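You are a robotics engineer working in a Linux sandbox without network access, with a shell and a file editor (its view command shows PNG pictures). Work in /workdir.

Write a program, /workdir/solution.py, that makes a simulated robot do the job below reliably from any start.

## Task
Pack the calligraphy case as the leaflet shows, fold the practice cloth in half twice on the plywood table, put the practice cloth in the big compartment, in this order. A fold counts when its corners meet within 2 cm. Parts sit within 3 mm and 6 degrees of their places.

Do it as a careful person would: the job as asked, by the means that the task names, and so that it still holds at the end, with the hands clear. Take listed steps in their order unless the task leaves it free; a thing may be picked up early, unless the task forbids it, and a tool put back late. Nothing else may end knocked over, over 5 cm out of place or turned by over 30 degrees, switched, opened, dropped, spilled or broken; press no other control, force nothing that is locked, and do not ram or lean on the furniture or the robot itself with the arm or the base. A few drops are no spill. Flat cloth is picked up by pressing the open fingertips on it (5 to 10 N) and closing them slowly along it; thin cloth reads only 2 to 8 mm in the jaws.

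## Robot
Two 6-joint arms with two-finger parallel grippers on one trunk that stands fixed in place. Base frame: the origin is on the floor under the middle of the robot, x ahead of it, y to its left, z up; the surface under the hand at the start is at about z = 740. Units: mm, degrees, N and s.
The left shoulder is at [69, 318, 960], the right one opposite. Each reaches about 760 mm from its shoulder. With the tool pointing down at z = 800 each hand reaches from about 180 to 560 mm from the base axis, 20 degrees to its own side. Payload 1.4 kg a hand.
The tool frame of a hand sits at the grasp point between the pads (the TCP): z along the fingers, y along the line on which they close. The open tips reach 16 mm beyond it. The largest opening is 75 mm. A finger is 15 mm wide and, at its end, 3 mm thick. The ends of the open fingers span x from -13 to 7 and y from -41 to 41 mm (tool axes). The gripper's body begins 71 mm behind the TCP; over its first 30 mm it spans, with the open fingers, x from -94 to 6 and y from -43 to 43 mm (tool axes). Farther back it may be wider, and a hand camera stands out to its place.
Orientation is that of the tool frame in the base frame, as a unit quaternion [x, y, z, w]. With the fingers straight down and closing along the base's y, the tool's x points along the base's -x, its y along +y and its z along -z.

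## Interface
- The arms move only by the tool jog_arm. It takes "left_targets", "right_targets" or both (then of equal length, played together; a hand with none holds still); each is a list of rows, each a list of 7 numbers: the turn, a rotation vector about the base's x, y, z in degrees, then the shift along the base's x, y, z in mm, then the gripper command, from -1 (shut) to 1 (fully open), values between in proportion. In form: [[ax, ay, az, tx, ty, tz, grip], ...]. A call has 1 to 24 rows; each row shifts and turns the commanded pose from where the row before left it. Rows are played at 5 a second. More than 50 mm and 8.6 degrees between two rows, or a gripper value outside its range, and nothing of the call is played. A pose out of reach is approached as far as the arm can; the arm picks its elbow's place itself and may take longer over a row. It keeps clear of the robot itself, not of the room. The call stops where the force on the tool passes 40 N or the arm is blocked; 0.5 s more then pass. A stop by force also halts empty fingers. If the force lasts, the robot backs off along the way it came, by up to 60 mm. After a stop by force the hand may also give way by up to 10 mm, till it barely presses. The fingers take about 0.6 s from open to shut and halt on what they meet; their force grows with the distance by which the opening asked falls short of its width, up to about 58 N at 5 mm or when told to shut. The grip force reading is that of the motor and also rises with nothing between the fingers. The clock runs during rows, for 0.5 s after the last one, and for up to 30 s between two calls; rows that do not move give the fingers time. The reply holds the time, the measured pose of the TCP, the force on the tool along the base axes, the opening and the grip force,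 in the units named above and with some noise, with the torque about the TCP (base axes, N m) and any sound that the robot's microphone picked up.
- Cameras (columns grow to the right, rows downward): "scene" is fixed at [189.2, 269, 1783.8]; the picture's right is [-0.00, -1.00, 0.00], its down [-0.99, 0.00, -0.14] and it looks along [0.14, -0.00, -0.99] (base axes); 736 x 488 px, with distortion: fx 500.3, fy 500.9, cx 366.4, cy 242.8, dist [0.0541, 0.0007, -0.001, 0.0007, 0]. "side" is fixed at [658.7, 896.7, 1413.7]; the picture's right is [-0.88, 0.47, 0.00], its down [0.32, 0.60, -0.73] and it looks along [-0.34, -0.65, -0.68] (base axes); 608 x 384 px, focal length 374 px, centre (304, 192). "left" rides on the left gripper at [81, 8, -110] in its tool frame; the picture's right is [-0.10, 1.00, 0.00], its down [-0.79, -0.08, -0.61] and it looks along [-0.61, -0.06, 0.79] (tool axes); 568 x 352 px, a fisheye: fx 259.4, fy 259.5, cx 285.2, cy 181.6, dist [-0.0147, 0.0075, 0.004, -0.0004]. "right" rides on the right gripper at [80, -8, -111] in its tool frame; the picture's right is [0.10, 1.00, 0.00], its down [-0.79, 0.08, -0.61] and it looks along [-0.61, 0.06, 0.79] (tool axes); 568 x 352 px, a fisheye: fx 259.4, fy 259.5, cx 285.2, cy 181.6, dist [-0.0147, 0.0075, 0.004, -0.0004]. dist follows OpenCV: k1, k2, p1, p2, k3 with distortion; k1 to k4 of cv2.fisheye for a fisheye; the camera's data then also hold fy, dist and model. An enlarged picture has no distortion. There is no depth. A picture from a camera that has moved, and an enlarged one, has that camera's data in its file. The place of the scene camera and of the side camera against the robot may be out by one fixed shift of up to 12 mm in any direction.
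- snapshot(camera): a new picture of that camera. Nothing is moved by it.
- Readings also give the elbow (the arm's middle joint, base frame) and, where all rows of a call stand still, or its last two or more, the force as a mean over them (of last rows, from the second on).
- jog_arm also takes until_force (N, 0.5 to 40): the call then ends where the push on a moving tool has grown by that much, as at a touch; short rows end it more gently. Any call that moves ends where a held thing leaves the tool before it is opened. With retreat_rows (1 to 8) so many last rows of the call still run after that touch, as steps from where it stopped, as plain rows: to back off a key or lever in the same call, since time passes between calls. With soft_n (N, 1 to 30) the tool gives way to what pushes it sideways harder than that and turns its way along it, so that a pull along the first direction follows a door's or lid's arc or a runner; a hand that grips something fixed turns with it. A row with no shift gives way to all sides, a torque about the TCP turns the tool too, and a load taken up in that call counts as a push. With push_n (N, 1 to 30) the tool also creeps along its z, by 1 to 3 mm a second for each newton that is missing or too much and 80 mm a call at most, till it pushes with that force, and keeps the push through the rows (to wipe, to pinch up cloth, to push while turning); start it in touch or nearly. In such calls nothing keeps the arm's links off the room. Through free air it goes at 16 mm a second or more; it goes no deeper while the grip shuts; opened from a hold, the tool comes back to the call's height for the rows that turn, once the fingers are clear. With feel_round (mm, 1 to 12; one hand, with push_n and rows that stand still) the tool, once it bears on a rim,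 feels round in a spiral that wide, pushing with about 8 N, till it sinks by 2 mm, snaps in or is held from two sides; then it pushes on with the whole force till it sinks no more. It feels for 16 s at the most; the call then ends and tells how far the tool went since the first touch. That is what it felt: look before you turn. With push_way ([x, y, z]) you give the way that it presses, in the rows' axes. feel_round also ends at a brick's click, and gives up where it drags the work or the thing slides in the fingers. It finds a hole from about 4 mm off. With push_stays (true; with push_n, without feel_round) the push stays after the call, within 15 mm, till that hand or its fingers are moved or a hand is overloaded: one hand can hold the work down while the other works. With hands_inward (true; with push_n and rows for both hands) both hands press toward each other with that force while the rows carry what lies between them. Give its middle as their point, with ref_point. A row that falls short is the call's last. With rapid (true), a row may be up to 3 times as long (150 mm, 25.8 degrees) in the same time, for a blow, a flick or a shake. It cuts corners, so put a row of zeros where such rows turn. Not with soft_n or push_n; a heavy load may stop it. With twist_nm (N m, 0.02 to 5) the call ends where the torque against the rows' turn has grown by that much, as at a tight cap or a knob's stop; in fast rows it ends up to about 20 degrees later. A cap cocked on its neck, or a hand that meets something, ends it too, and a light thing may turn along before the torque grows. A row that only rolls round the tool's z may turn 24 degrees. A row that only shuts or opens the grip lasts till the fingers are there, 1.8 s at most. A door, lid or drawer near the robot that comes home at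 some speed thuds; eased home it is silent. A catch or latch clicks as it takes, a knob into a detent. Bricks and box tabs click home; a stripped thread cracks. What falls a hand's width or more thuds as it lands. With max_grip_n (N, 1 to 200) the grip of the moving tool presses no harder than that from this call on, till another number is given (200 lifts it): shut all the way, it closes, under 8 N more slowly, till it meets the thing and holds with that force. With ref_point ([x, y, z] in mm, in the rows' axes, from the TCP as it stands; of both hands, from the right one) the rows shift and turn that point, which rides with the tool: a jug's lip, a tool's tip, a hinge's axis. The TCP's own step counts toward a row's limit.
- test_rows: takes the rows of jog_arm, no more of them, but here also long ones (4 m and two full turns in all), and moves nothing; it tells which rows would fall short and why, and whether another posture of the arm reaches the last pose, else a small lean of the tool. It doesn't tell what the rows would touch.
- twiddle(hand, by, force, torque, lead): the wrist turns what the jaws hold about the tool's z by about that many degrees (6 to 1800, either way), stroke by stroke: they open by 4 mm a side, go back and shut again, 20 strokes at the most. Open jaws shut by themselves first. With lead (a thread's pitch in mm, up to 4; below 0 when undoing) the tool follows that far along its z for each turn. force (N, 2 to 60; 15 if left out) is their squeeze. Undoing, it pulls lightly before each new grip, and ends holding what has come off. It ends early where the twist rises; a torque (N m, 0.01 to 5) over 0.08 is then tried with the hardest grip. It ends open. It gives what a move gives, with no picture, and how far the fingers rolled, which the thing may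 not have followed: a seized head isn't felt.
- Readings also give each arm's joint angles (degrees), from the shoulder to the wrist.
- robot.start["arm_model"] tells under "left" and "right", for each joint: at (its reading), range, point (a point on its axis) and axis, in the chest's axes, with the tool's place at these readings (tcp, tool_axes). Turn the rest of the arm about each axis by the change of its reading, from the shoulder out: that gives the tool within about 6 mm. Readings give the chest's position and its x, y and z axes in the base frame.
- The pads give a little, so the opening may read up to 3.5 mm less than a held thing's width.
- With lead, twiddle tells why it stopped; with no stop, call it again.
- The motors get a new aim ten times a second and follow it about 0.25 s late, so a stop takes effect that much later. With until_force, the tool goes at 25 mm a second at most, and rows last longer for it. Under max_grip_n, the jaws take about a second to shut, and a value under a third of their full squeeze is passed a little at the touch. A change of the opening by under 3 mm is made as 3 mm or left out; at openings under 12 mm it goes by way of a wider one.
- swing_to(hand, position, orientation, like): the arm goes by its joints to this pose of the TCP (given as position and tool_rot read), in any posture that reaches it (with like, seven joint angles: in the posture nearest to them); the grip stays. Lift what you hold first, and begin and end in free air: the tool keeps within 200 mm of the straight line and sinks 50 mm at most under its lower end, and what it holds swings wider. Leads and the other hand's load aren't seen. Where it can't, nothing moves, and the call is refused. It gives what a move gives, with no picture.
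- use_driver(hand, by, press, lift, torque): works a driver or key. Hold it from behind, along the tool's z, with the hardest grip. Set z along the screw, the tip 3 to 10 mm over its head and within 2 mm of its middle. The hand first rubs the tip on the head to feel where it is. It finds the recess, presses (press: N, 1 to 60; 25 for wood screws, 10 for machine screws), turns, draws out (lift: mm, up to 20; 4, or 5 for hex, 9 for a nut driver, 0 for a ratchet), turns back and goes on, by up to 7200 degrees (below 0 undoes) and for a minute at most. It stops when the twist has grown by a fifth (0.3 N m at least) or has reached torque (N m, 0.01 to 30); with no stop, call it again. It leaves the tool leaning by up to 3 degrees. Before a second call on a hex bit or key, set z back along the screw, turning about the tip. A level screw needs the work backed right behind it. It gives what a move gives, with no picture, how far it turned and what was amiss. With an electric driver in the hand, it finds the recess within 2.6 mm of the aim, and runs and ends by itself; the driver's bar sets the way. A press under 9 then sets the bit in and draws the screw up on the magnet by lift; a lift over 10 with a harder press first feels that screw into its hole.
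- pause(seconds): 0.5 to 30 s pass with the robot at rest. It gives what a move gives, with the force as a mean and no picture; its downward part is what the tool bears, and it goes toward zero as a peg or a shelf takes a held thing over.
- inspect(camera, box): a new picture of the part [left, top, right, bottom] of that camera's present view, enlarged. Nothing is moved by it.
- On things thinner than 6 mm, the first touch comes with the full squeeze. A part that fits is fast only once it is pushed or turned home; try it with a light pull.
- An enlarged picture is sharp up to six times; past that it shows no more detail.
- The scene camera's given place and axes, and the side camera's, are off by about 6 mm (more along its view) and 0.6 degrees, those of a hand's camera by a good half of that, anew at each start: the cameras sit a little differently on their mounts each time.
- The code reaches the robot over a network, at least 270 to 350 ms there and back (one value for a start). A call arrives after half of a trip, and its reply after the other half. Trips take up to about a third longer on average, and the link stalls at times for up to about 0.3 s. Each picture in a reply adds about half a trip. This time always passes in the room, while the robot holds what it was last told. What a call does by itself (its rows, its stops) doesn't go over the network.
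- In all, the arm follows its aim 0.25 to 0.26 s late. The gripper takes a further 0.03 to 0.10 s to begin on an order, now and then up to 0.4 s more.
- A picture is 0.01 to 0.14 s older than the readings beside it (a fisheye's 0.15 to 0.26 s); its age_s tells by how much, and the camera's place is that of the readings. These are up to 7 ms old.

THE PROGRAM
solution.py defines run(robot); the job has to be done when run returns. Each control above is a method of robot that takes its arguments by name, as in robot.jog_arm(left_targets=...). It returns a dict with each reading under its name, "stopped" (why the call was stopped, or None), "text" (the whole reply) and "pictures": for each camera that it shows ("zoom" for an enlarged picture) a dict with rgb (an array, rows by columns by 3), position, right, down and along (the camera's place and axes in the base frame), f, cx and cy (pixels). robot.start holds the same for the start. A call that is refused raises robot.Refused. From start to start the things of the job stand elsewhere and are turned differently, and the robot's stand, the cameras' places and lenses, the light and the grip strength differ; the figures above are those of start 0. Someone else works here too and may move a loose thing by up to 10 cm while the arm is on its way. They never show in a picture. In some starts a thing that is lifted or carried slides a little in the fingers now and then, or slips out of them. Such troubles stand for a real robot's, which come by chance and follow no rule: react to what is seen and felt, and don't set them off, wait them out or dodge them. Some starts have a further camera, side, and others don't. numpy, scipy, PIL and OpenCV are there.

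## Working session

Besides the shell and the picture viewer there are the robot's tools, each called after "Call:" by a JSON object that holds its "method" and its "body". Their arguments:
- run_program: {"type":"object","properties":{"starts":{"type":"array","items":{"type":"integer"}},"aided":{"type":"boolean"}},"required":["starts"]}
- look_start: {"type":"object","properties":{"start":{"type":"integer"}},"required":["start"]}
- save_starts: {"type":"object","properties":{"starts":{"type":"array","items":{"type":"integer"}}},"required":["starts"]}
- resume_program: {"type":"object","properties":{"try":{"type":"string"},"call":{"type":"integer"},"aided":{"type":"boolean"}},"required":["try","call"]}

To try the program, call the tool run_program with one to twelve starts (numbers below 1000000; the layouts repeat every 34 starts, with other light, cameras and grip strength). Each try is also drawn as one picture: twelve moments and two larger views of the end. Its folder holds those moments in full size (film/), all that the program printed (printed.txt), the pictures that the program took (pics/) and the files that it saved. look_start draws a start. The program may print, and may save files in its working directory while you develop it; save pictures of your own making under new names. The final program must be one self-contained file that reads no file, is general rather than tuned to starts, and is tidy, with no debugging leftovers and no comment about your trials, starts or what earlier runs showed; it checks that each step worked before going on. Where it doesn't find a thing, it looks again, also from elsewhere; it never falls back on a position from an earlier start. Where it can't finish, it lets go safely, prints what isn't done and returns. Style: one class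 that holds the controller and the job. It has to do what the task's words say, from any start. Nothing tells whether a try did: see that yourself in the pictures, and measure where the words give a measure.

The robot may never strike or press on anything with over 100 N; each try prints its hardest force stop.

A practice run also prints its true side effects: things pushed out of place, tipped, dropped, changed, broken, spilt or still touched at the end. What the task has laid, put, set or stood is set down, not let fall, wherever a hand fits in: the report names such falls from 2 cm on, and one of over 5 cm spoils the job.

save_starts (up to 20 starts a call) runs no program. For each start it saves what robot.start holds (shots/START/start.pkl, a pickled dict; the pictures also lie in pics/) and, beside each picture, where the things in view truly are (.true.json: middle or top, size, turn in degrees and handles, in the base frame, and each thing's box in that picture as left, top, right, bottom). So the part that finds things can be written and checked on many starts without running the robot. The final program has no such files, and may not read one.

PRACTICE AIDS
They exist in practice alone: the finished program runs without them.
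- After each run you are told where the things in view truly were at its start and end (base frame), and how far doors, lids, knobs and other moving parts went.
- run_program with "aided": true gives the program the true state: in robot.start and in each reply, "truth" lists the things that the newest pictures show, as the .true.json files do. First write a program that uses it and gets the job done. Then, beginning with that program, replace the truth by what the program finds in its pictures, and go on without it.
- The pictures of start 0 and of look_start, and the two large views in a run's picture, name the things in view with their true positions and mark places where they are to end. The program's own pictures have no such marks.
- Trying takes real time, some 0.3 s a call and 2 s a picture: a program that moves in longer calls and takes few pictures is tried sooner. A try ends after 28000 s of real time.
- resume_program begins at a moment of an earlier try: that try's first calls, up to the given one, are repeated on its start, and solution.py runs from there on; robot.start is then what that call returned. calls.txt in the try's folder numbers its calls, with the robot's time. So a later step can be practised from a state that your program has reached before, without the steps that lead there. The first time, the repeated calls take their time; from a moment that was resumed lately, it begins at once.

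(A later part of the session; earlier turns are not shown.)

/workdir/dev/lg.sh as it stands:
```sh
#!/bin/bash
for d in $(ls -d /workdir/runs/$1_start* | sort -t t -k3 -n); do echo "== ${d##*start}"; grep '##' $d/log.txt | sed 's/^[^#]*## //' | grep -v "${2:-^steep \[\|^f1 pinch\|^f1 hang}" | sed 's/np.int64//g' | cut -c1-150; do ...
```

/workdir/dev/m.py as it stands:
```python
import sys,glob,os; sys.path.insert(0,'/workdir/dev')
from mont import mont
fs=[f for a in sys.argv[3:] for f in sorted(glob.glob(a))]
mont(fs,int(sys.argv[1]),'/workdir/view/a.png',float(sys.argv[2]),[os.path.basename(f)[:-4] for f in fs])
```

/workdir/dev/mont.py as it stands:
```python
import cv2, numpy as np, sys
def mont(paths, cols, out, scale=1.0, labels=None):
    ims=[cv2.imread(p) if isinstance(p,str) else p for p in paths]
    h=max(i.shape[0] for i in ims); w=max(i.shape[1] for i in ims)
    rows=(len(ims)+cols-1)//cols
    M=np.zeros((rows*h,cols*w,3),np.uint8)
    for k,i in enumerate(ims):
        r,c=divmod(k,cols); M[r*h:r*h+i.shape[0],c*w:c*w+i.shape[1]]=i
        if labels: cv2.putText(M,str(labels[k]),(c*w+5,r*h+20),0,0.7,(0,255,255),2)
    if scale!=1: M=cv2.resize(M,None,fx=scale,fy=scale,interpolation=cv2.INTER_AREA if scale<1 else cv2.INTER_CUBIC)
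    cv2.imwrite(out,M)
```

Call:
{"method": "run_program", "body": {"starts": [3,37,71,105,139,173,207,241], "aided": true}}

```text
start 3: the program ran to its end; ended at 210 s after 136 calls; force stops 0; side effects: none; picture: runs/042_start3/film.png
truly, at the start (base frame, mm): beige writing brush middle [413.0, 528.0, 764.0], turned -90.0 degrees; brass paperweight middle [498.0, 610.0, 749.0], turned -85.0 degrees; brown writing brush middle [413.0, 488.0, 764.0], turned -90.0 degrees; brass paperweight middle [529.0, 567.0, 758.0], turned -81.0 degrees; ink stone middle [238.0, 375.0, 758.0], turned -5.0 degrees; black ink bottle middle [486.0, 443.0, 782.0], turned -90.0 degrees; stone seal middle [558.0, 520.0, 777.0], turned 13.0 degrees; seal paste pot middle [512.0, 383.0, 760.0], turned 121.0 degrees; ink stone cover middle [408.0, 405.0, 757.0], turned -90.0 degrees; paste pot cover middle [548.0, 467.0, 763.0], turned -90.0 degrees; practice cloth middle [414.0, 170.0, 741.0], its own corners [[240.0, 314.0, 741.0], [237.0, 40.0, 741.0], [580.0, 32.0, 741.0], [583.0, 305.0, 741.0]], 100% lying open; plywood table top [598.0, 155.0, 740.0], turned 90.0 degrees; big compartment top [398.0, -95.0, 744.0], turned -90.0 degrees; calligraphy case middle [398.0, -190.0, 753.0], turned -90.0 degrees; calligraphy parts board middle [413.0, 475.0, 750.0], turned -90.0 degrees
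truly, at the end (base frame, mm): beige writing brush middle [413.0, 528.0, 764.0], turned -90.0 degrees; brass paperweight middle [498.0, 610.0, 749.0], turned -85.0 degrees; brown writing brush middle [413.0, 488.0, 764.0], turned -90.0 degrees; brass paperweight middle [529.0, 567.0, 758.0], turned -81.0 degrees; ink stone middle [238.0, 375.0, 758.0], turned -5.0 degrees; black ink bottle middle [486.0, 443.0, 782.0], turned -90.0 degrees; stone seal middle [558.0, 520.0, 777.0], turned 13.0 degrees; seal paste pot middle [512.0, 383.0, 760.0], turned 121.0 degrees; ink stone cover middle [408.0, 405.0, 757.0], turned -90.0 degrees; paste pot cover middle [548.0, 467.0, 763.0], turned -90.0 degrees; practice cloth middle [406.0, 90.0, 746.0], its own corners [[495.0, 27.0, 746.0], [486.0, 30.0, 741.0], [488.0, 27.0, 743.0], [485.0, 27.0, 744.0]], 26% lying open; plywood table top [598.0, 155.0, 740.0], turned 90.0 degrees; big compartment top [398.0, -95.0, 744.0], turned -90.0 degrees; letter rail middle [371.0, -602.0, 759.0], turned -90.0 degrees; blue letter tile middle [438.0, -539.0, 780.0], turned -90.0 degrees; orange letter tile middle [438.0, -581.0, 780.0], turned -90.0 degrees
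FAILED RuntimeError('no both')

start 37: the program ran to its end; ended at 416 s after 187 calls; force stops 1, the hardest at 40 N; side effects: none; picture: runs/042_start37/film.png
truly, at the start (base frame, mm): beige writing brush middle [413.0, 528.0, 764.0], turned -90.0 degrees; brass paperweight middle [498.0, 610.0, 749.0], turned -85.0 degrees; brown writing brush middle [413.0, 488.0, 764.0], turned -90.0 degrees; brass paperweight middle [529.0, 567.0, 758.0], turned -81.0 degrees; ink stone middle [238.0, 375.0, 758.0], turned -5.0 degrees; black ink bottle middle [486.0, 443.0, 782.0], turned -90.0 degrees; stone seal middle [558.0, 520.0, 777.0], turned 13.0 degrees; seal paste pot middle [512.0, 383.0, 760.0], turned 121.0 degrees; ink stone cover middle [408.0, 405.0, 757.0], turned -90.0 degrees; paste pot cover middle [548.0, 467.0, 763.0], turned -90.0 degrees; practice cloth middle [414.0, 170.0, 741.0], its own corners [[240.0, 314.0, 741.0], [237.0, 40.0, 741.0], [580.0, 32.0, 741.0], [583.0, 305.0, 741.0]], 100% lying open; plywood table top [598.0, 155.0, 740.0], turned 90.0 degrees; big compartment top [398.0, -95.0, 744.0], turned -90.0 degrees; calligraphy parts board middle [413.0, 475.0, 750.0], turned -90.0 degrees; calligraphy case middle [398.0, -190.0, 753.0], turned -90.0 degrees
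truly, at the end (base frame, mm): beige writing brush middle [413.0, 528.0, 764.0], turned -90.0 degrees; brass paperweight middle [498.0, 610.0, 749.0], turned -85.0 degrees; brown writing brush middle [413.0, 488.0, 764.0], turned -90.0 degrees; brass paperweight middle [529.0, 567.0, 758.0], turned -81.0 degrees; ink stone middle [238.0, 375.0, 758.0], turned -5.0 degrees; black ink bottle middle [486.0, 443.0, 782.0], turned -90.0 degrees; stone seal middle [558.0, 520.0, 777.0], turned 13.0 degrees; seal paste pot middle [512.0, 383.0, 760.0], turned 121.0 degrees; ink stone cover middle [408.0, 405.0, 757.0], turned -90.0 degrees; paste pot cover middle [548.0, 467.0, 763.0], turned -90.0 degrees; practice cloth middle [424.0, -100.0, 761.0], its own corners [[486.0, -205.0, 760.0], [523.0, -22.0, 780.0], [490.0, 10.0, 753.0], [477.0, -198.0, 763.0]], 32% lying open; plywood table top [598.0, 155.0, 740.0], turned 90.0 degrees; big compartment top [398.0, -95.0, 744.0], turned -90.0 degrees; letter rail middle [371.0, -602.0, 759.0], turned -90.0 degrees; blue letter tile middle [438.0, -539.0, 780.0], turned -90.0 degrees; orange letter tile middle [438.0, -581.0, 780.0], turned -90.0 degrees

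start 71: the program ran to its end; ended at 172 s after 97 calls; force stops 0; side effects: none; picture: runs/042_start71/film.png
truly, at the start (base frame, mm): beige writing brush middle [413.0, 528.0, 764.0], turned -90.0 degrees; brass paperweight middle [498.0, 610.0, 749.0], turned -85.0 degrees; brown writing brush middle [413.0, 488.0, 764.0], turned -90.0 degrees; brass paperweight middle [529.0, 567.0, 758.0], turned -81.0 degrees; ink stone middle [238.0, 375.0, 758.0], turned -5.0 degrees; black ink bottle middle [486.0, 443.0, 782.0], turned -90.0 degrees; stone seal middle [558.0, 520.0, 777.0], turned 13.0 degrees; seal paste pot middle [512.0, 383.0, 760.0], turned 121.0 degrees; ink stone cover middle [408.0, 405.0, 757.0], turned -90.0 degrees; paste pot cover middle [548.0, 467.0, 763.0], turned -90.0 degrees; practice cloth middle [414.0, 169.0, 741.0], its own corners [[240.0, 314.0, 741.0], [237.0, 40.0, 741.0], [580.0, 32.0, 741.0], [583.0, 305.0, 741.0]], 100% lying open; plywood table top [598.0, 155.0, 740.0], turned 90.0 degrees; big compartment top [398.0, -95.0, 744.0], turned -90.0 degrees; calligraphy parts board middle [413.0, 475.0, 750.0], turned -90.0 degrees; calligraphy case middle [398.0, -190.0, 753.0], turned -90.0 degrees
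truly, at the end (base frame, mm): beige writing brush middle [413.0, 528.0, 764.0], turned -90.0 degrees; brass paperweight middle [498.0, 610.0, 749.0], turned -85.0 degrees; brown writing brush middle [413.0, 488.0, 764.0], turned -90.0 degrees; brass paperweight middle [529.0, 567.0, 758.0], turned -81.0 degrees; ink stone middle [238.0, 375.0, 758.0], turned -5.0 degrees; black ink bottle middle [486.0, 443.0, 782.0], turned -90.0 degrees; stone seal middle [558.0, 520.0, 777.0], turned 13.0 degrees; seal paste pot middle [512.0, 383.0, 760.0], turned 121.0 degrees; ink stone cover middle [408.0, 405.0, 757.0], turned -90.0 degrees; paste pot cover middle [548.0, 467.0, 763.0], turned -90.0 degrees; practice cloth middle [411.0, 90.0, 747.0], its own corners [[493.0, 12.0, 741.0], [492.0, 30.0, 741.0], [488.0, 24.0, 742.0], [489.0, 39.0, 744.0]], 27% lying open; plywood table top [598.0, 155.0, 740.0], turned 90.0 degrees; big compartment top [398.0, -95.0, 744.0], turned -90.0 degrees; letter rail middle [371.0, -602.0, 759.0], turned -90.0 degrees; blue letter tile middle [438.0, -539.0, 780.0], turned -90.0 degrees; orange letter tile middle [438.0, -581.0, 780.0], turned -90.0 degrees
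FAILED RuntimeError('no both')

start 105: the program ran to its end; ended at 378 s after 203 calls; force stops 0; side effects: none; picture: runs/042_start105/film.png
truly, at the start (base frame, mm): beige writing brush middle [413.0, 528.0, 764.0], turned -90.0 degrees; brass paperweight middle [498.0, 610.0, 749.0], turned -85.0 degrees; brown writing brush middle [413.0, 488.0, 764.0], turned -90.0 degrees; brass paperweight middle [529.0, 567.0, 758.0], turned -81.0 degrees; ink stone middle [238.0, 375.0, 758.0], turned -5.0 degrees; black ink bottle middle [486.0, 443.0, 782.0], turned -90.0 degrees; stone seal middle [558.0, 520.0, 777.0], turned 13.0 degrees; seal paste pot middle [512.0, 383.0, 760.0], turned 121.0 degrees; ink stone cover middle [408.0, 405.0, 757.0], turned -90.0 degrees; paste pot cover middle [548.0, 467.0, 763.0], turned -90.0 degrees; practice cloth middle [414.0, 169.0, 741.0], its own corners [[240.0, 314.0, 741.0], [237.0, 40.0, 741.0], [580.0, 32.0, 741.0], [583.0, 305.0, 741.0]], 100% lying open; plywood table top [598.0, 155.0, 740.0], turned 90.0 degrees; big compartment top [398.0, -95.0, 744.0], turned -90.0 degrees; calligraphy parts board middle [413.0, 475.0, 750.0], turned -90.0 degrees; calligraphy case middle [398.0, -190.0, 753.0], turned -90.0 degrees
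truly, at the end (base frame, mm): beige writing brush middle [413.0, 528.0, 764.0], turned -90.0 degrees; brass paperweight middle [498.0, 610.0, 749.0], turned -85.0 degrees; brown writing brush middle [413.0, 488.0, 764.0], turned -90.0 degrees; brass paperweight middle [529.0, 567.0, 758.0], turned -81.0 degrees; ink stone middle [238.0, 375.0, 758.0], turned -5.0 degrees; black ink bottle middle [486.0, 443.0, 782.0], turned -90.0 degrees; stone seal middle [558.0, 520.0, 777.0], turned 13.0 degrees; seal paste pot middle [512.0, 383.0, 760.0], turned 121.0 degrees; ink stone cover middle [408.0, 405.0, 757.0], turned -90.0 degrees; paste pot cover middle [548.0, 467.0, 763.0], turned -90.0 degrees; practice cloth middle [361.0, 75.0, 748.0], its own corners [[446.0, -1.0, 741.0], [456.0, 23.0, 741.0], [413.0, -1.0, 741.0], [432.0, 30.0, 743.0]], 27% lying open; plywood table top [598.0, 155.0, 740.0], turned 90.0 degrees; big compartment top [398.0, -95.0, 744.0], turned -90.0 degrees; letter rail middle [371.0, -602.0, 759.0], turned -90.0 degrees; blue letter tile middle [438.0, -539.0, 780.0], turned -90.0 degrees; orange letter tile middle [438.0, -581.0, 780.0], turned -90.0 degrees
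FAILED RuntimeError('no both')

start 139: the program ran to its end; ended at 224 s after 128 calls; force stops 0; side effects: none; picture: runs/042_start139/film.png
truly, at the start (base frame, mm): beige writing brush middle [413.0, 528.0, 764.0], turned -90.0 degrees; brass paperweight middle [498.0, 610.0, 749.0], turned -85.0 degrees; brown writing brush middle [413.0, 488.0, 764.0], turned -90.0 degrees; brass paperweight middle [529.0, 567.0, 758.0], turned -81.0 degrees; ink stone middle [238.0, 375.0, 758.0], turned -5.0 degrees; black ink bottle middle [486.0, 443.0, 782.0], turned -90.0 degrees; stone seal middle [558.0, 520.0, 777.0], turned 13.0 degrees; seal paste pot middle [512.0, 383.0, 760.0], turned 121.0 degrees; ink stone cover middle [408.0, 405.0, 757.0], turned -90.0 degrees; paste pot cover middle [548.0, 467.0, 763.0], turned -90.0 degrees; practice cloth middle [414.0, 169.0, 741.0], its own corners [[240.0, 314.0, 741.0], [237.0, 40.0, 741.0], [580.0, 32.0, 741.0], [583.0, 305.0, 741.0]], 100% lying open; plywood table top [598.0, 155.0, 740.0], turned 90.0 degrees; big compartment top [398.0, -95.0, 744.0], turned -90.0 degrees; calligraphy parts board middle [413.0, 475.0, 750.0], turned -90.0 degrees; calligraphy case middle [398.0, -190.0, 753.0], turned -90.0 degrees
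truly, at the end (base frame, mm): beige writing brush middle [413.0, 528.0, 764.0], turned -90.0 degrees; brass paperweight middle [498.0, 610.0, 749.0], turned -85.0 degrees; brown writing brush middle [413.0, 488.0, 764.0], turned -90.0 degrees; brass paperweight middle [529.0, 567.0, 758.0], turned -81.0 degrees; ink stone middle [238.0, 375.0, 758.0], turned -5.0 degrees; black ink bottle middle [486.0, 443.0, 782.0], turned -90.0 degrees; stone seal middle [558.0, 520.0, 777.0], turned 13.0 degrees; seal paste pot middle [512.0, 383.0, 760.0], turned 121.0 degrees; ink stone cover middle [408.0, 405.0, 757.0], turned -90.0 degrees; paste pot cover middle [548.0, 467.0, 763.0], turned -90.0 degrees; practice cloth middle [398.0, 91.0, 746.0], its own corners [[486.0, 28.0, 743.0], [475.0, 24.0, 741.0], [476.0, 20.0, 743.0], [465.0, 27.0, 744.0]], 28% lying open; plywood table top [598.0, 155.0, 740.0], turned 90.0 degrees; big compartment top [398.0, -95.0, 744.0], turned -90.0 degrees; letter rail middle [371.0, -602.0, 759.0], turned -90.0 degrees; blue letter tile middle [438.0, -539.0, 780.0], turned -90.0 degrees; orange letter tile middle [438.0, -581.0, 780.0], turned -90.0 degrees
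FAILED RuntimeError('no both')

start 173: the program ran to its end; ended at 229 s after 116 calls; force stops 0; side effects: none; picture: runs/042_start173/film.png
truly, at the start (base frame, mm): beige writing brush middle [413.0, 528.0, 764.0], turned -90.0 degrees; brass paperweight middle [498.0, 610.0, 749.0], turned -85.0 degrees; brown writing brush middle [413.0, 488.0, 764.0], turned -90.0 degrees; brass paperweight middle [529.0, 567.0, 758.0], turned -81.0 degrees; ink stone middle [238.0, 375.0, 758.0], turned -5.0 degrees; black ink bottle middle [486.0, 443.0, 782.0], turned -90.0 degrees; stone seal middle [558.0, 520.0, 777.0], turned 13.0 degrees; seal paste pot middle [512.0, 383.0, 760.0], turned 121.0 degrees; ink stone cover middle [408.0, 405.0, 757.0], turned -90.0 degrees; paste pot cover middle [548.0, 467.0, 763.0], turned -90.0 degrees; practice cloth middle [414.0, 169.0, 741.0], its own corners [[240.0, 314.0, 741.0], [237.0, 40.0, 741.0], [580.0, 32.0, 741.0], [583.0, 305.0, 741.0]], 100% lying open; plywood table top [598.0, 155.0, 740.0], turned 90.0 degrees; big compartment top [398.0, -95.0, 744.0], turned -90.0 degrees; calligraphy case middle [398.0, -190.0, 753.0], turned -90.0 degrees; calligraphy parts board middle [413.0, 475.0, 750.0], turned -90.0 degrees
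truly, at the end (base frame, mm): beige writing brush middle [413.0, 528.0, 764.0], turned -90.0 degrees; brass paperweight middle [498.0, 610.0, 749.0], turned -85.0 degrees; brown writing brush middle [413.0, 488.0, 764.0], turned -90.0 degrees; brass paperweight middle [529.0, 567.0, 758.0], turned -81.0 degrees; ink stone middle [238.0, 375.0, 758.0], turned -5.0 degrees; black ink bottle middle [486.0, 443.0, 782.0], turned -90.0 degrees; stone seal middle [558.0, 520.0, 777.0], turned 13.0 degrees; seal paste pot middle [512.0, 383.0, 760.0], turned 121.0 degrees; ink stone cover middle [408.0, 405.0, 757.0], turned -90.0 degrees; paste pot cover middle [548.0, 467.0, 763.0], turned -90.0 degrees; practice cloth middle [393.0, 92.0, 747.0], its own corners [[485.0, 33.0, 743.0], [474.0, 27.0, 741.0], [472.0, 23.0, 742.0], [446.0, 36.0, 744.0]], 27% lying open; plywood table top [598.0, 155.0, 740.0], turned 90.0 degrees; big compartment top [398.0, -95.0, 744.0], turned -90.0 degrees; letter rail middle [371.0, -602.0, 759.0], turned -90.0 degrees; blue letter tile middle [438.0, -539.0, 780.0], turned -90.0 degrees; orange letter tile middle [438.0, -581.0, 780.0], turned -90.0 degrees
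FAILED RuntimeError('no both')

start 207: the program ran to its end; ended at 388 s after 177 calls; force stops 2, the hardest at 40 N; side effects: none; picture: runs/042_start207/film.png
truly, at the start (base frame, mm): beige writing brush middle [413.0, 528.0, 764.0], turned -90.0 degrees; brass paperweight middle [498.0, 610.0, 749.0], turned -85.0 degrees; brown writing brush middle [413.0, 488.0, 764.0], turned -90.0 degrees; brass paperweight middle [529.0, 567.0, 758.0], turned -81.0 degrees; ink stone middle [238.0, 375.0, 758.0], turned -5.0 degrees; black ink bottle middle [486.0, 443.0, 782.0], turned -90.0 degrees; stone seal middle [558.0, 520.0, 777.0], turned 13.0 degrees; seal paste pot middle [512.0, 383.0, 760.0], turned 121.0 degrees; ink stone cover middle [408.0, 405.0, 757.0], turned -90.0 degrees; paste pot cover middle [548.0, 467.0, 763.0], turned -90.0 degrees; practice cloth middle [414.0, 169.0, 741.0], its own corners [[240.0, 314.0, 741.0], [237.0, 40.0, 741.0], [580.0, 32.0, 741.0], [583.0, 305.0, 741.0]], 100% lying open; plywood table top [598.0, 155.0, 740.0], turned 90.0 degrees; big compartment top [398.0, -95.0, 744.0], turned -90.0 degrees; calligraphy parts board middle [413.0, 475.0, 750.0], turned -90.0 degrees; calligraphy case middle [398.0, -190.0, 753.0], turned -90.0 degrees
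truly, at the end (base frame, mm): beige writing brush middle [413.0, 528.0, 764.0], turned -90.0 degrees; brass paperweight middle [498.0, 610.0, 749.0], turned -85.0 degrees; brown writing brush middle [413.0, 488.0, 764.0], turned -90.0 degrees; brass paperweight middle [529.0, 567.0, 758.0], turned -81.0 degrees; ink stone middle [238.0, 375.0, 758.0], turned -5.0 degrees; black ink bottle middle [486.0, 443.0, 782.0], turned -90.0 degrees; stone seal middle [558.0, 520.0, 777.0], turned 13.0 degrees; seal paste pot middle [512.0, 383.0, 760.0], turned 121.0 degrees; ink stone cover middle [408.0, 405.0, 757.0], turned -90.0 degrees; paste pot cover middle [548.0, 467.0, 763.0], turned -90.0 degrees; practice cloth middle [417.0, -99.0, 751.0], its own corners [[484.0, -182.0, 760.0], [476.0, -115.0, 745.0], [488.0, -175.0, 745.0], [475.0, -164.0, 747.0]], 26% lying open; plywood table top [598.0, 155.0, 740.0], turned 90.0 degrees; big compartment top [398.0, -95.0, 744.0], turned -90.0 degrees; letter rail middle [371.0, -602.0, 759.0], turned -90.0 degrees; blue letter tile middle [438.0, -539.0, 780.0], turned -90.0 degrees; orange letter tile middle [438.0, -581.0, 780.0], turned -90.0 degrees

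start 241: the program ran to its end; ended at 554 s after 270 calls; force stops 2, the hardest at 40 N; side effects: none; picture: runs/042_start241/film.png
truly, at the start (base frame, mm): beige writing brush middle [413.0, 528.0, 764.0], turned -90.0 degrees; brass paperweight middle [498.0, 610.0, 749.0], turned -85.0 degrees; brown writing brush middle [413.0, 488.0, 764.0], turned -90.0 degrees; brass paperweight middle [529.0, 567.0, 758.0], turned -81.0 degrees; ink stone middle [238.0, 375.0, 758.0], turned -5.0 degrees; black ink bottle middle [486.0, 443.0, 782.0], turned -90.0 degrees; stone seal middle [558.0, 520.0, 777.0], turned 13.0 degrees; seal paste pot middle [512.0, 383.0, 760.0], turned 121.0 degrees; ink stone cover middle [408.0, 405.0, 757.0], turned -90.0 degrees; paste pot cover middle [548.0, 467.0, 763.0], turned -90.0 degrees; practice cloth middle [414.0, 169.0, 741.0], its own corners [[240.0, 314.0, 741.0], [237.0, 40.0, 741.0], [580.0, 32.0, 741.0], [583.0, 305.0, 741.0]], 100% lying open; plywood table top [598.0, 155.0, 740.0], turned 90.0 degrees; big compartment top [398.0, -95.0, 744.0], turned -90.0 degrees; calligraphy parts board middle [413.0, 475.0, 750.0], turned -90.0 degrees; calligraphy case middle [398.0, -190.0, 753.0], turned -90.0 degrees
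truly, at the end (base frame, mm): beige writing brush middle [413.0, 528.0, 764.0], turned -90.0 degrees; brass paperweight middle [498.0, 610.0, 749.0], turned -85.0 degrees; brown writing brush middle [413.0, 488.0, 764.0], turned -90.0 degrees; brass paperweight middle [529.0, 567.0, 758.0], turned -81.0 degrees; ink stone middle [238.0, 375.0, 758.0], turned -5.0 degrees; black ink bottle middle [486.0, 443.0, 782.0], turned -90.0 degrees; stone seal middle [558.0, 520.0, 777.0], turned 13.0 degrees; seal paste pot middle [512.0, 383.0, 760.0], turned 121.0 degrees; ink stone cover middle [408.0, 405.0, 757.0], turned -90.0 degrees; paste pot cover middle [548.0, 467.0, 763.0], turned -90.0 degrees; practice cloth middle [426.0, -93.0, 751.0], its own corners [[489.0, -182.0, 753.0], [446.0, -82.0, 745.0], [485.0, -180.0, 745.0], [486.0, -159.0, 747.0]], 27% lying open; plywood table top [598.0, 155.0, 740.0], turned 90.0 degrees; big compartment top [398.0, -95.0, 744.0], turned -90.0 degrees; letter rail middle [371.0, -602.0, 759.0], turned -90.0 degrees; blue letter tile middle [438.0, -539.0, 780.0], turned -90.0 degrees; orange letter tile middle [438.0, -581.0, 780.0], turned -90.0 degrees
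```

```bash
cd /workdir; dev/lg.sh 042
```

```text
== 3
gap 50 force 10
  row x-1.0g24(0.28) x-6.5g31(0.21) [2.2, 2.2]
  row x-1.5g24(0.30) x3.5g22(0.19) [2.2, 2.1]
  hang [159,158,152,145] [[-19,3],[-14,1]] laid [[2,4],[-1,3]]
  flip 8 17 [[8,-4],[2,0],[1,4]] spread 12
  flipped [[10,0],[3,0],[1,3]] spread 11
  size [180,138] spine [-90,-83] roll 63 side -69
== 37
gap 50 force 5
  row x-2.0g23(0.35) x2.0g23(0.17) [2.2, 2.1]
  hang [160,155,149,146] [[-25,2],[-8,4]] laid [[6,3],[0,2]]
  flip 8 17 [[9,-8],[2,2],[2,4]] spread 14
  flip 11 10 [[28,-11],[21,-12],[21,-10]] spread 30
  flip 4 15 [[38,-9],[22,-15],[22,-13]] spread 39
  flipped [[37,-6],[22,-15],[21,-13]] spread 38
  size [184,136] spine [-91,-80] roll 65 side -68
f2 slide c77 span 91 sp 90,90 room [70,29,25,34] L[[0,0],[0,-10],[5,5]] R[[30,0],[10,-5],[5,0]]
  lifted [3.3, 2.5] [[26,-2],[18,-13],[18,-10]] spread 26
  hang [130,170,171,140] [[12,-19],[-14,35],[-28,75]] spread 110
  free [[-7,-19],[38,31],[25,90]] spread 114
  size [187,172] spine [-92,-92] roll 62 side -62
s slide c370 span 82 sp 90,90 room [27,3,0,21] L[[0,0],[0,0],[0,5]] R[[0,0],[0,0],[0,5]]
  lifted [0.0, 2.1] [[-4,-18],[37,31],[24,90]] spread 112
  hang [163,186,183,155] [[9,-4],[-62,200],[-14,172]] spread 217
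  free [[9,-7],[13,208],[46,176]] spread 215
== 71
gap 50 force 10
  row x-2.5g24(0.33) x2.0g23(0.19) [2.3, 2.0]
  hang [157,155,147,144] [[-26,3],[-18,3]] laid [[1,8],[4,6]]
  flip 8 17 [[3,-26],[-3,-16],[1,-10]] spread 26
  flipped [[4,-27],[-1,-15],[3,-9]] spread 27
  size [174,139] spine [-85,-87] roll 65 side -69
== 105
gap 50 force 5
  row x-14.0g35(0.24) x2.5g23(0.19) [2.1, 2.1]
  row x-11.0g35(0.23) x5.5g30(0.14) [4.5, 5.2]
  row x-5.0g29(0.24) x4.5g29(0.12) [2.4, 5.9]
  hang [158,153,111,148] [[-16,24],[0,21]] laid [[-1,26],[38,23]]
  hang [159,156,113,149] [[-13,26],[5,23]] laid [[-1,28],[42,23]]
  hang [159,155,112,149] [[-14,27],[6,23]] laid [[0,29],[41,24]]
  flip 8 17 [[5,-26],[-41,-36],[1,-12]] spread 55
  flip 30 28 [[8,-30],[-30,-31],[13,-5]] spread 50
  flip 43 31 [[15,-31],[-19,-31],[24,-7]] spread 49
  flipped [[14,-31],[-19,-31],[24,-7]] spread 49
  size [170,141] spine [-83,-84] roll 69 side -63
== 139
gap 50 force 10
  row x-2.0g24(0.24) x3.0g23(0.20) [2.3, 2.3]
  hang [160,158,151,146] [[-24,4],[-19,4]] laid [[-1,5],[-2,4]]
  flip 8 17 [[8,-3],[2,2],[0,6]] spread 13
  flip 11 12 [[22,-2],[12,-8],[10,-3]] spread 22
  flipped [[21,1],[11,-7],[10,-3]] spread 21
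  size [182,140] spine [-90,-80] roll 63 side -70
== 173
gap 50 force 5
  row x-2.0g24(0.27) x1.5g23(0.20) [2.1, 2.1]
  hang [160,154,146,147] [[-28,4],[-15,4]] laid [[1,6],[2,3]]
  flip 8 17 [[9,-7],[3,2],[5,6]] spread 14
  flip 8 9 [[26,-8],[18,-10],[20,-6]] spread 27
  flip 2 14 [[41,-2],[25,-13],[27,-8]] spread 41
  flipped [[39,-3],[26,-13],[28,-9]] spread 39
  size [180,138] spine [-89,-83] roll 63 side -69
== 207
gap 50 force 10
  row x-1.5g24(0.30) x1.5g23(0.22) [2.2, 2.2]
  hang [157,158,151,142] [[-18,1],[-12,1]] laid [[2,6],[3,4]]
  flip 8 17 [[8,-6],[-3,4],[1,9]] spread 17
  flip 13 7 [[36,-12],[22,-15],[25,-10]] spread 38
  flip 7 15 [[41,-12],[24,-20],[27,-15]] spread 47
  flipped [[37,-15],[23,-24],[26,-20]] spread 46
  size [181,141] spine [-90,-79] roll 64 side -71
f2 edge c178 span 92 sp 90,90 room [25,-16,24,31] L[[0,0],[5,-5],[5,5]] R[[0,0],[10,-5],[5,0]]
  lifted [2.2, 3.7] [[45,-3],[29,-6],[31,-1]] spread 45
  hang [138,145,129,130] [[17,-19],[7,-23],[-10,1]] spread 34
  free [[13,-19],[-4,-27],[4,-5]] spread 27
  size [172,137] spine [-81,-86] roll 65 side -65
s edge c124 span 87 sp 90,-90 room [38,10,9,30] L[[0,0],[0,0],[0,15]] R[[-10,0],[-5,0],[-15,20]]
  lifted [0.0, 4.4] [[16,-26],[8,-15],[18,7]] spread 33
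  hang [105,154,127,110] [[-5,-26],[-14,-9],[-39,44]] spread 92
  free [[9,-18],[13,-11],[2,49]] spread 69
== 241
gap 50 force 5
  row x-12.0g35(0.34) x-4.5g32(0.15) [2.2, 2.2]
  row x-15.5g36(0.22) x-2.5g33(0.12) [2.2, 2.2]
  row x-16.0g36(0.17) x1.5g32(0.09) [4.4, 2.2]
  hang [159,154,135,148] [[-16,14],[-1,13]] laid [[2,17],[16,16]]
  hang [160,154,136,150] [[-21,14],[1,13]] laid [[3,17],[17,16]]
  hang [160,153,134,150] [[-17,15],[1,13]] laid [[2,17],[17,17]]
  flip 8 17 [[8,-14],[-13,-23],[7,-2]] spread 29
  flip 15 23 [[10,-26],[-11,-32],[10,-11]] spread 34
  flip 20 31 [[17,-21],[-7,-28],[13,-9]] spread 29
  flipped [[15,-22],[-8,-28],[12,-9]] spread 29
  size [177,146] spine [-85,-88] roll 71 side -65
f2 edge c145 span 94 sp 90,90 room [20,-14,34,36] L[[0,0],[0,-10],[0,0]] R[[0,0],[10,-5],[5,0]]
  lifted [0.0, 4.1] [[11,-19],[-9,-30],[11,-9]] spread 31
  hang [111,143,118,111] [[18,-14],[-37,-24],[-69,-11]] spread 93
  free [[5,-22],[-10,-22],[-71,14]] spread 85
  size [170,138] spine [-81,-85] roll 65 side -69
s edge c316 span 92 sp 90,90 room [19,-16,3,-7] L[[0,0],[0,0],[10,20]] R[[0,0],[0,0],[0,0]]
  lifted [0.0, 3.7] [[-1,-26],[-6,-17],[-70,13]] spread 80
  hang [115,157,124,120] [[24,-30],[-4,-19],[-47,35]] spread 105
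  free [[3,-23],[-1,-21],[-41,77]] spread 109
```

```bash
cd /workdir; ls runs/042_start37/ runs/042_start207 | head -80; python dev/m.py 4 0.62 'runs/042_start37/x*held.png' 'runs/042_start37/x*f2before.png' 'runs/042_start37/x*f2in.png' 'runs/042_start37/x*f2slid.png' 'runs/042_start37/x*f2up.png' 'runs/042_start37/x*f2done.png'  'runs/042_start207/x*f2before.png' 'runs/042_start207/x*f2in.png' 'runs/042_start207/x*f2up.png' 'runs/042_start207/x*f2done.png' 'runs/042_start3/x*flipped.png' 'runs/042_start3/x*heldcam.png'
```

```text
runs/042_start207:
calls.pkl
calls.txt
film
film.png
log.txt
pics
printed.txt
solution.py
x00_f1aim.png
x01_f1aim.png
x02_close2_left.png
x03_close2_right.png
x04_close4_left.png
x05_close4_right.png
x06_close6_left.png
x07_close6_right.png
x08_close8_left.png
x09_close8_right.png
x10_close9_left.png
x11_close9_right.png
x12_f1row.png
x13_f1row.png
x14_f1done.png
x15_held.png
x16_heldcam.png
x17_flipped.png
x18_f2before.png
x19_f2in.png
x20_f2slid.png
x21_f2up.png
x22_f2done.png
x23_sbefore.png
x24_sin.png
x25_sslid.png
x26_sup.png
x27_sdone.png

runs/042_start37/:
calls.pkl
calls.txt
film
film.png
log.txt
pics
printed.txt
solution.py
x00_f1aim.png
x01_f1aim.png
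x02_close2_left.png
x03_close2_right.png
x04_close4_left.png
x05_close4_right.png
x06_close6_left.png
x07_close6_right.png
x08_close8_left.png
x09_close8_right.png
x10_close9_left.png
x11_close9_right.png
x12_f1row.png
x13_f1row.png
x14_f1done.png
x15_held.png
x16_heldcam.png
x17_flipped.png
x18_f2before.png
x19_f2in.png
x20_f2slid.png
x21_f2up.png
x22_f2done.png
x23_sbefore.png
x24_sin.png
x25_sslid.png
x26_sup.png
x27_sdone.png
```

View /workdir/view/a.png

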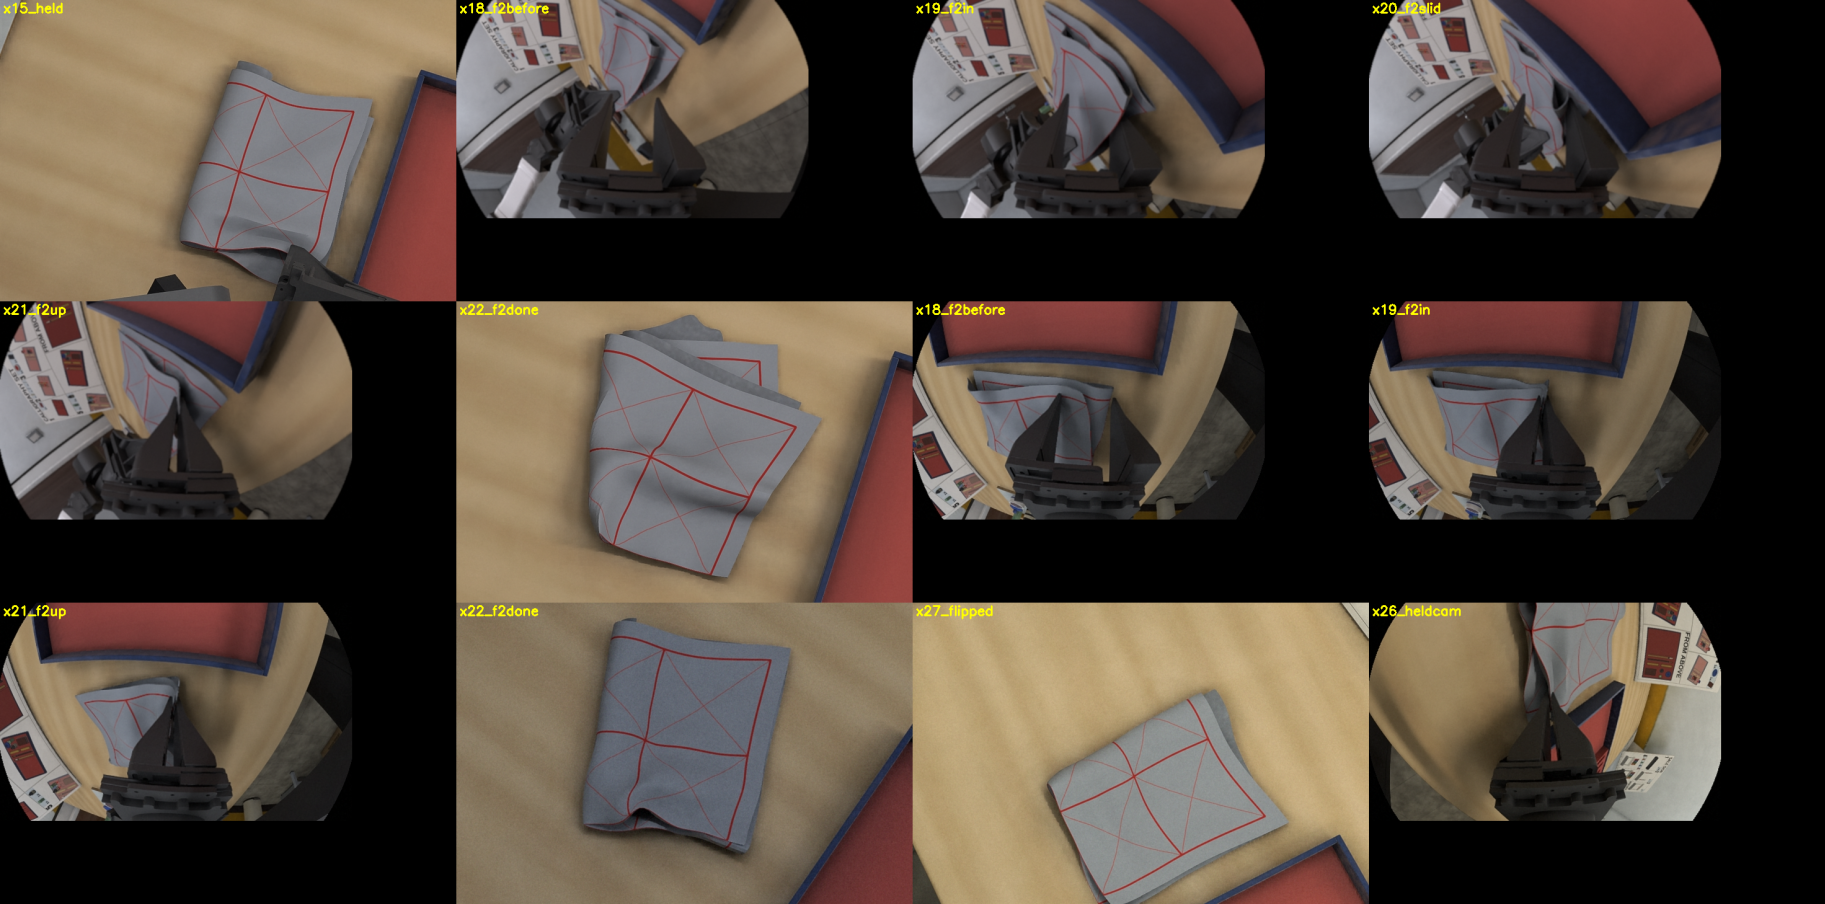

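```bash
cd /workdir; cat dev/crop.py; python dev/crop.py 6 90,20,480,260 0.8 'runs/042_start105/x0[2468]*close*left.png' 'runs/042_start105/x1[0]*close*left.png' 'runs/042_start105/x*reopened_left.png' 'runs/042_start241/x*close*left.png' 'runs/042_start3/x*close*right.png'  'runs/042_start3/x*reopened_right.png' 'runs/042_start139/x*close*left.png'
```

```text
import sys,glob,cv2,numpy as np,os
cols=int(sys.argv[1]); x0,y0,x1,y1=map(int,sys.argv[2].split(',')); sc=float(sys.argv[3]); ims=[]
for f in sys.argv[4:]:
    im=cv2.imread(f)[y0:y1,x0:x1]; im=cv2.resize(im,None,fx=sc,fy=sc,interpolation=cv2.INTER_CUBIC); im=np.uint8(np.clip(im*(215./np.percentile(im,99)),0,255))
    cv2.putText(im,f.split('start')[1][:-4],(3,14),0,.5,(0,255,255),1); ims.append(im)
while len(ims)%cols: ims.append(0*ims[0])
cv2.imwrite('/workdir/view/a.png',np.vstack([np.hstack(ims[i:i+cols]) for i in range(0,len(ims),cols)]))[ WARN:0@0.013] global loadsave.cpp:275 findDecoder imread_('runs/042_start105/x0[2468]*close*left.png'): can't open/read file: check file path/integrity
Traceback (most recent call last):
  File "/workdir/dev/crop.py", line 4, in <module>
    im=cv2.imread(f)[y0:y1,x0:x1]; im=cv2.resize(im,None,fx=sc,fy=sc,interpolation=cv2.INTER_CUBIC); im=np.uint8(np.clip(im*(215./np.percentile(im,99)),0,255))
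       ~~~~~~~~~~~~~^^^^^^^^^^^^^
TypeError: 'NoneType' object is not subscriptable
```

View /workdir/view/a.png

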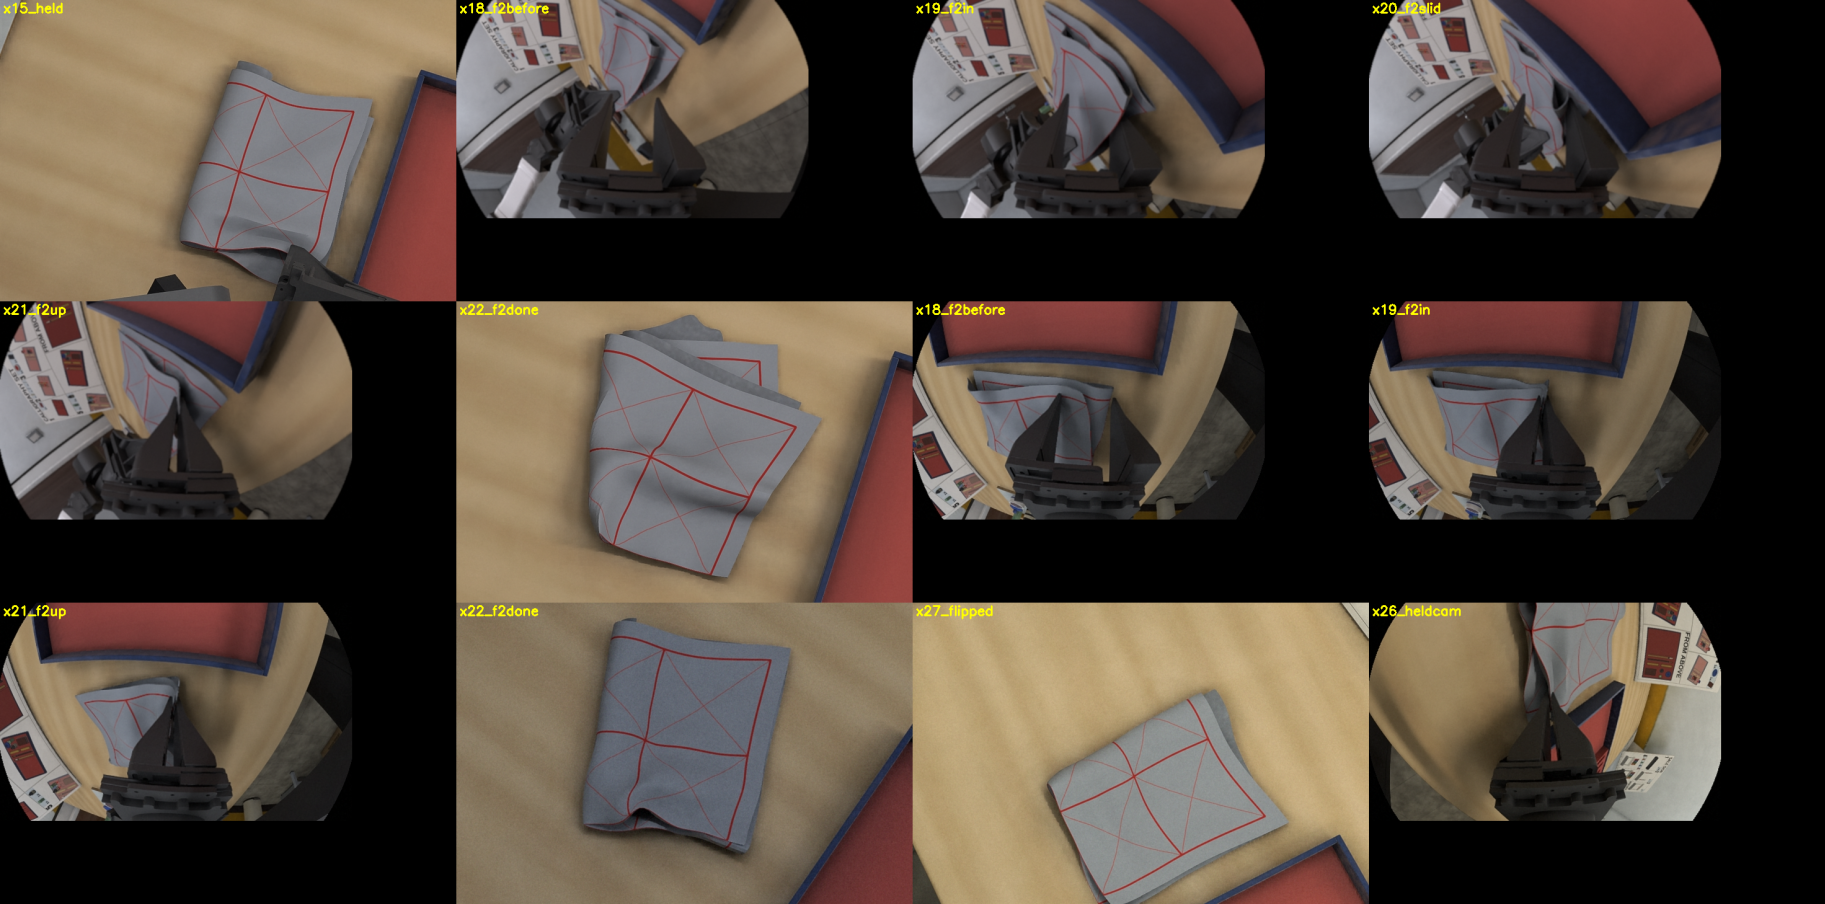

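```bash
cd /workdir; python dev/crop.py 6 90,20,480,260 0.8 runs/042_start105/x*close*left.png $(ls runs/042_start105/x*reopened_left.png|head -1) runs/042_start241/x*close*left.png $(ls runs/042_start241/x*reopened_left.png|head -1) runs/042_start3/x*close*right.png  runs/042_start3/x*reopened_right.png runs/042_start139/x*close*left.png; ls runs/042_start105/x*close*left.png
```

```text
runs/042_start105/x04_close2_left.png
runs/042_start105/x06_close4_left.png
runs/042_start105/x08_close6_left.png
runs/042_start105/x10_close8_left.png
runs/042_start105/x12_close9_left.png
```

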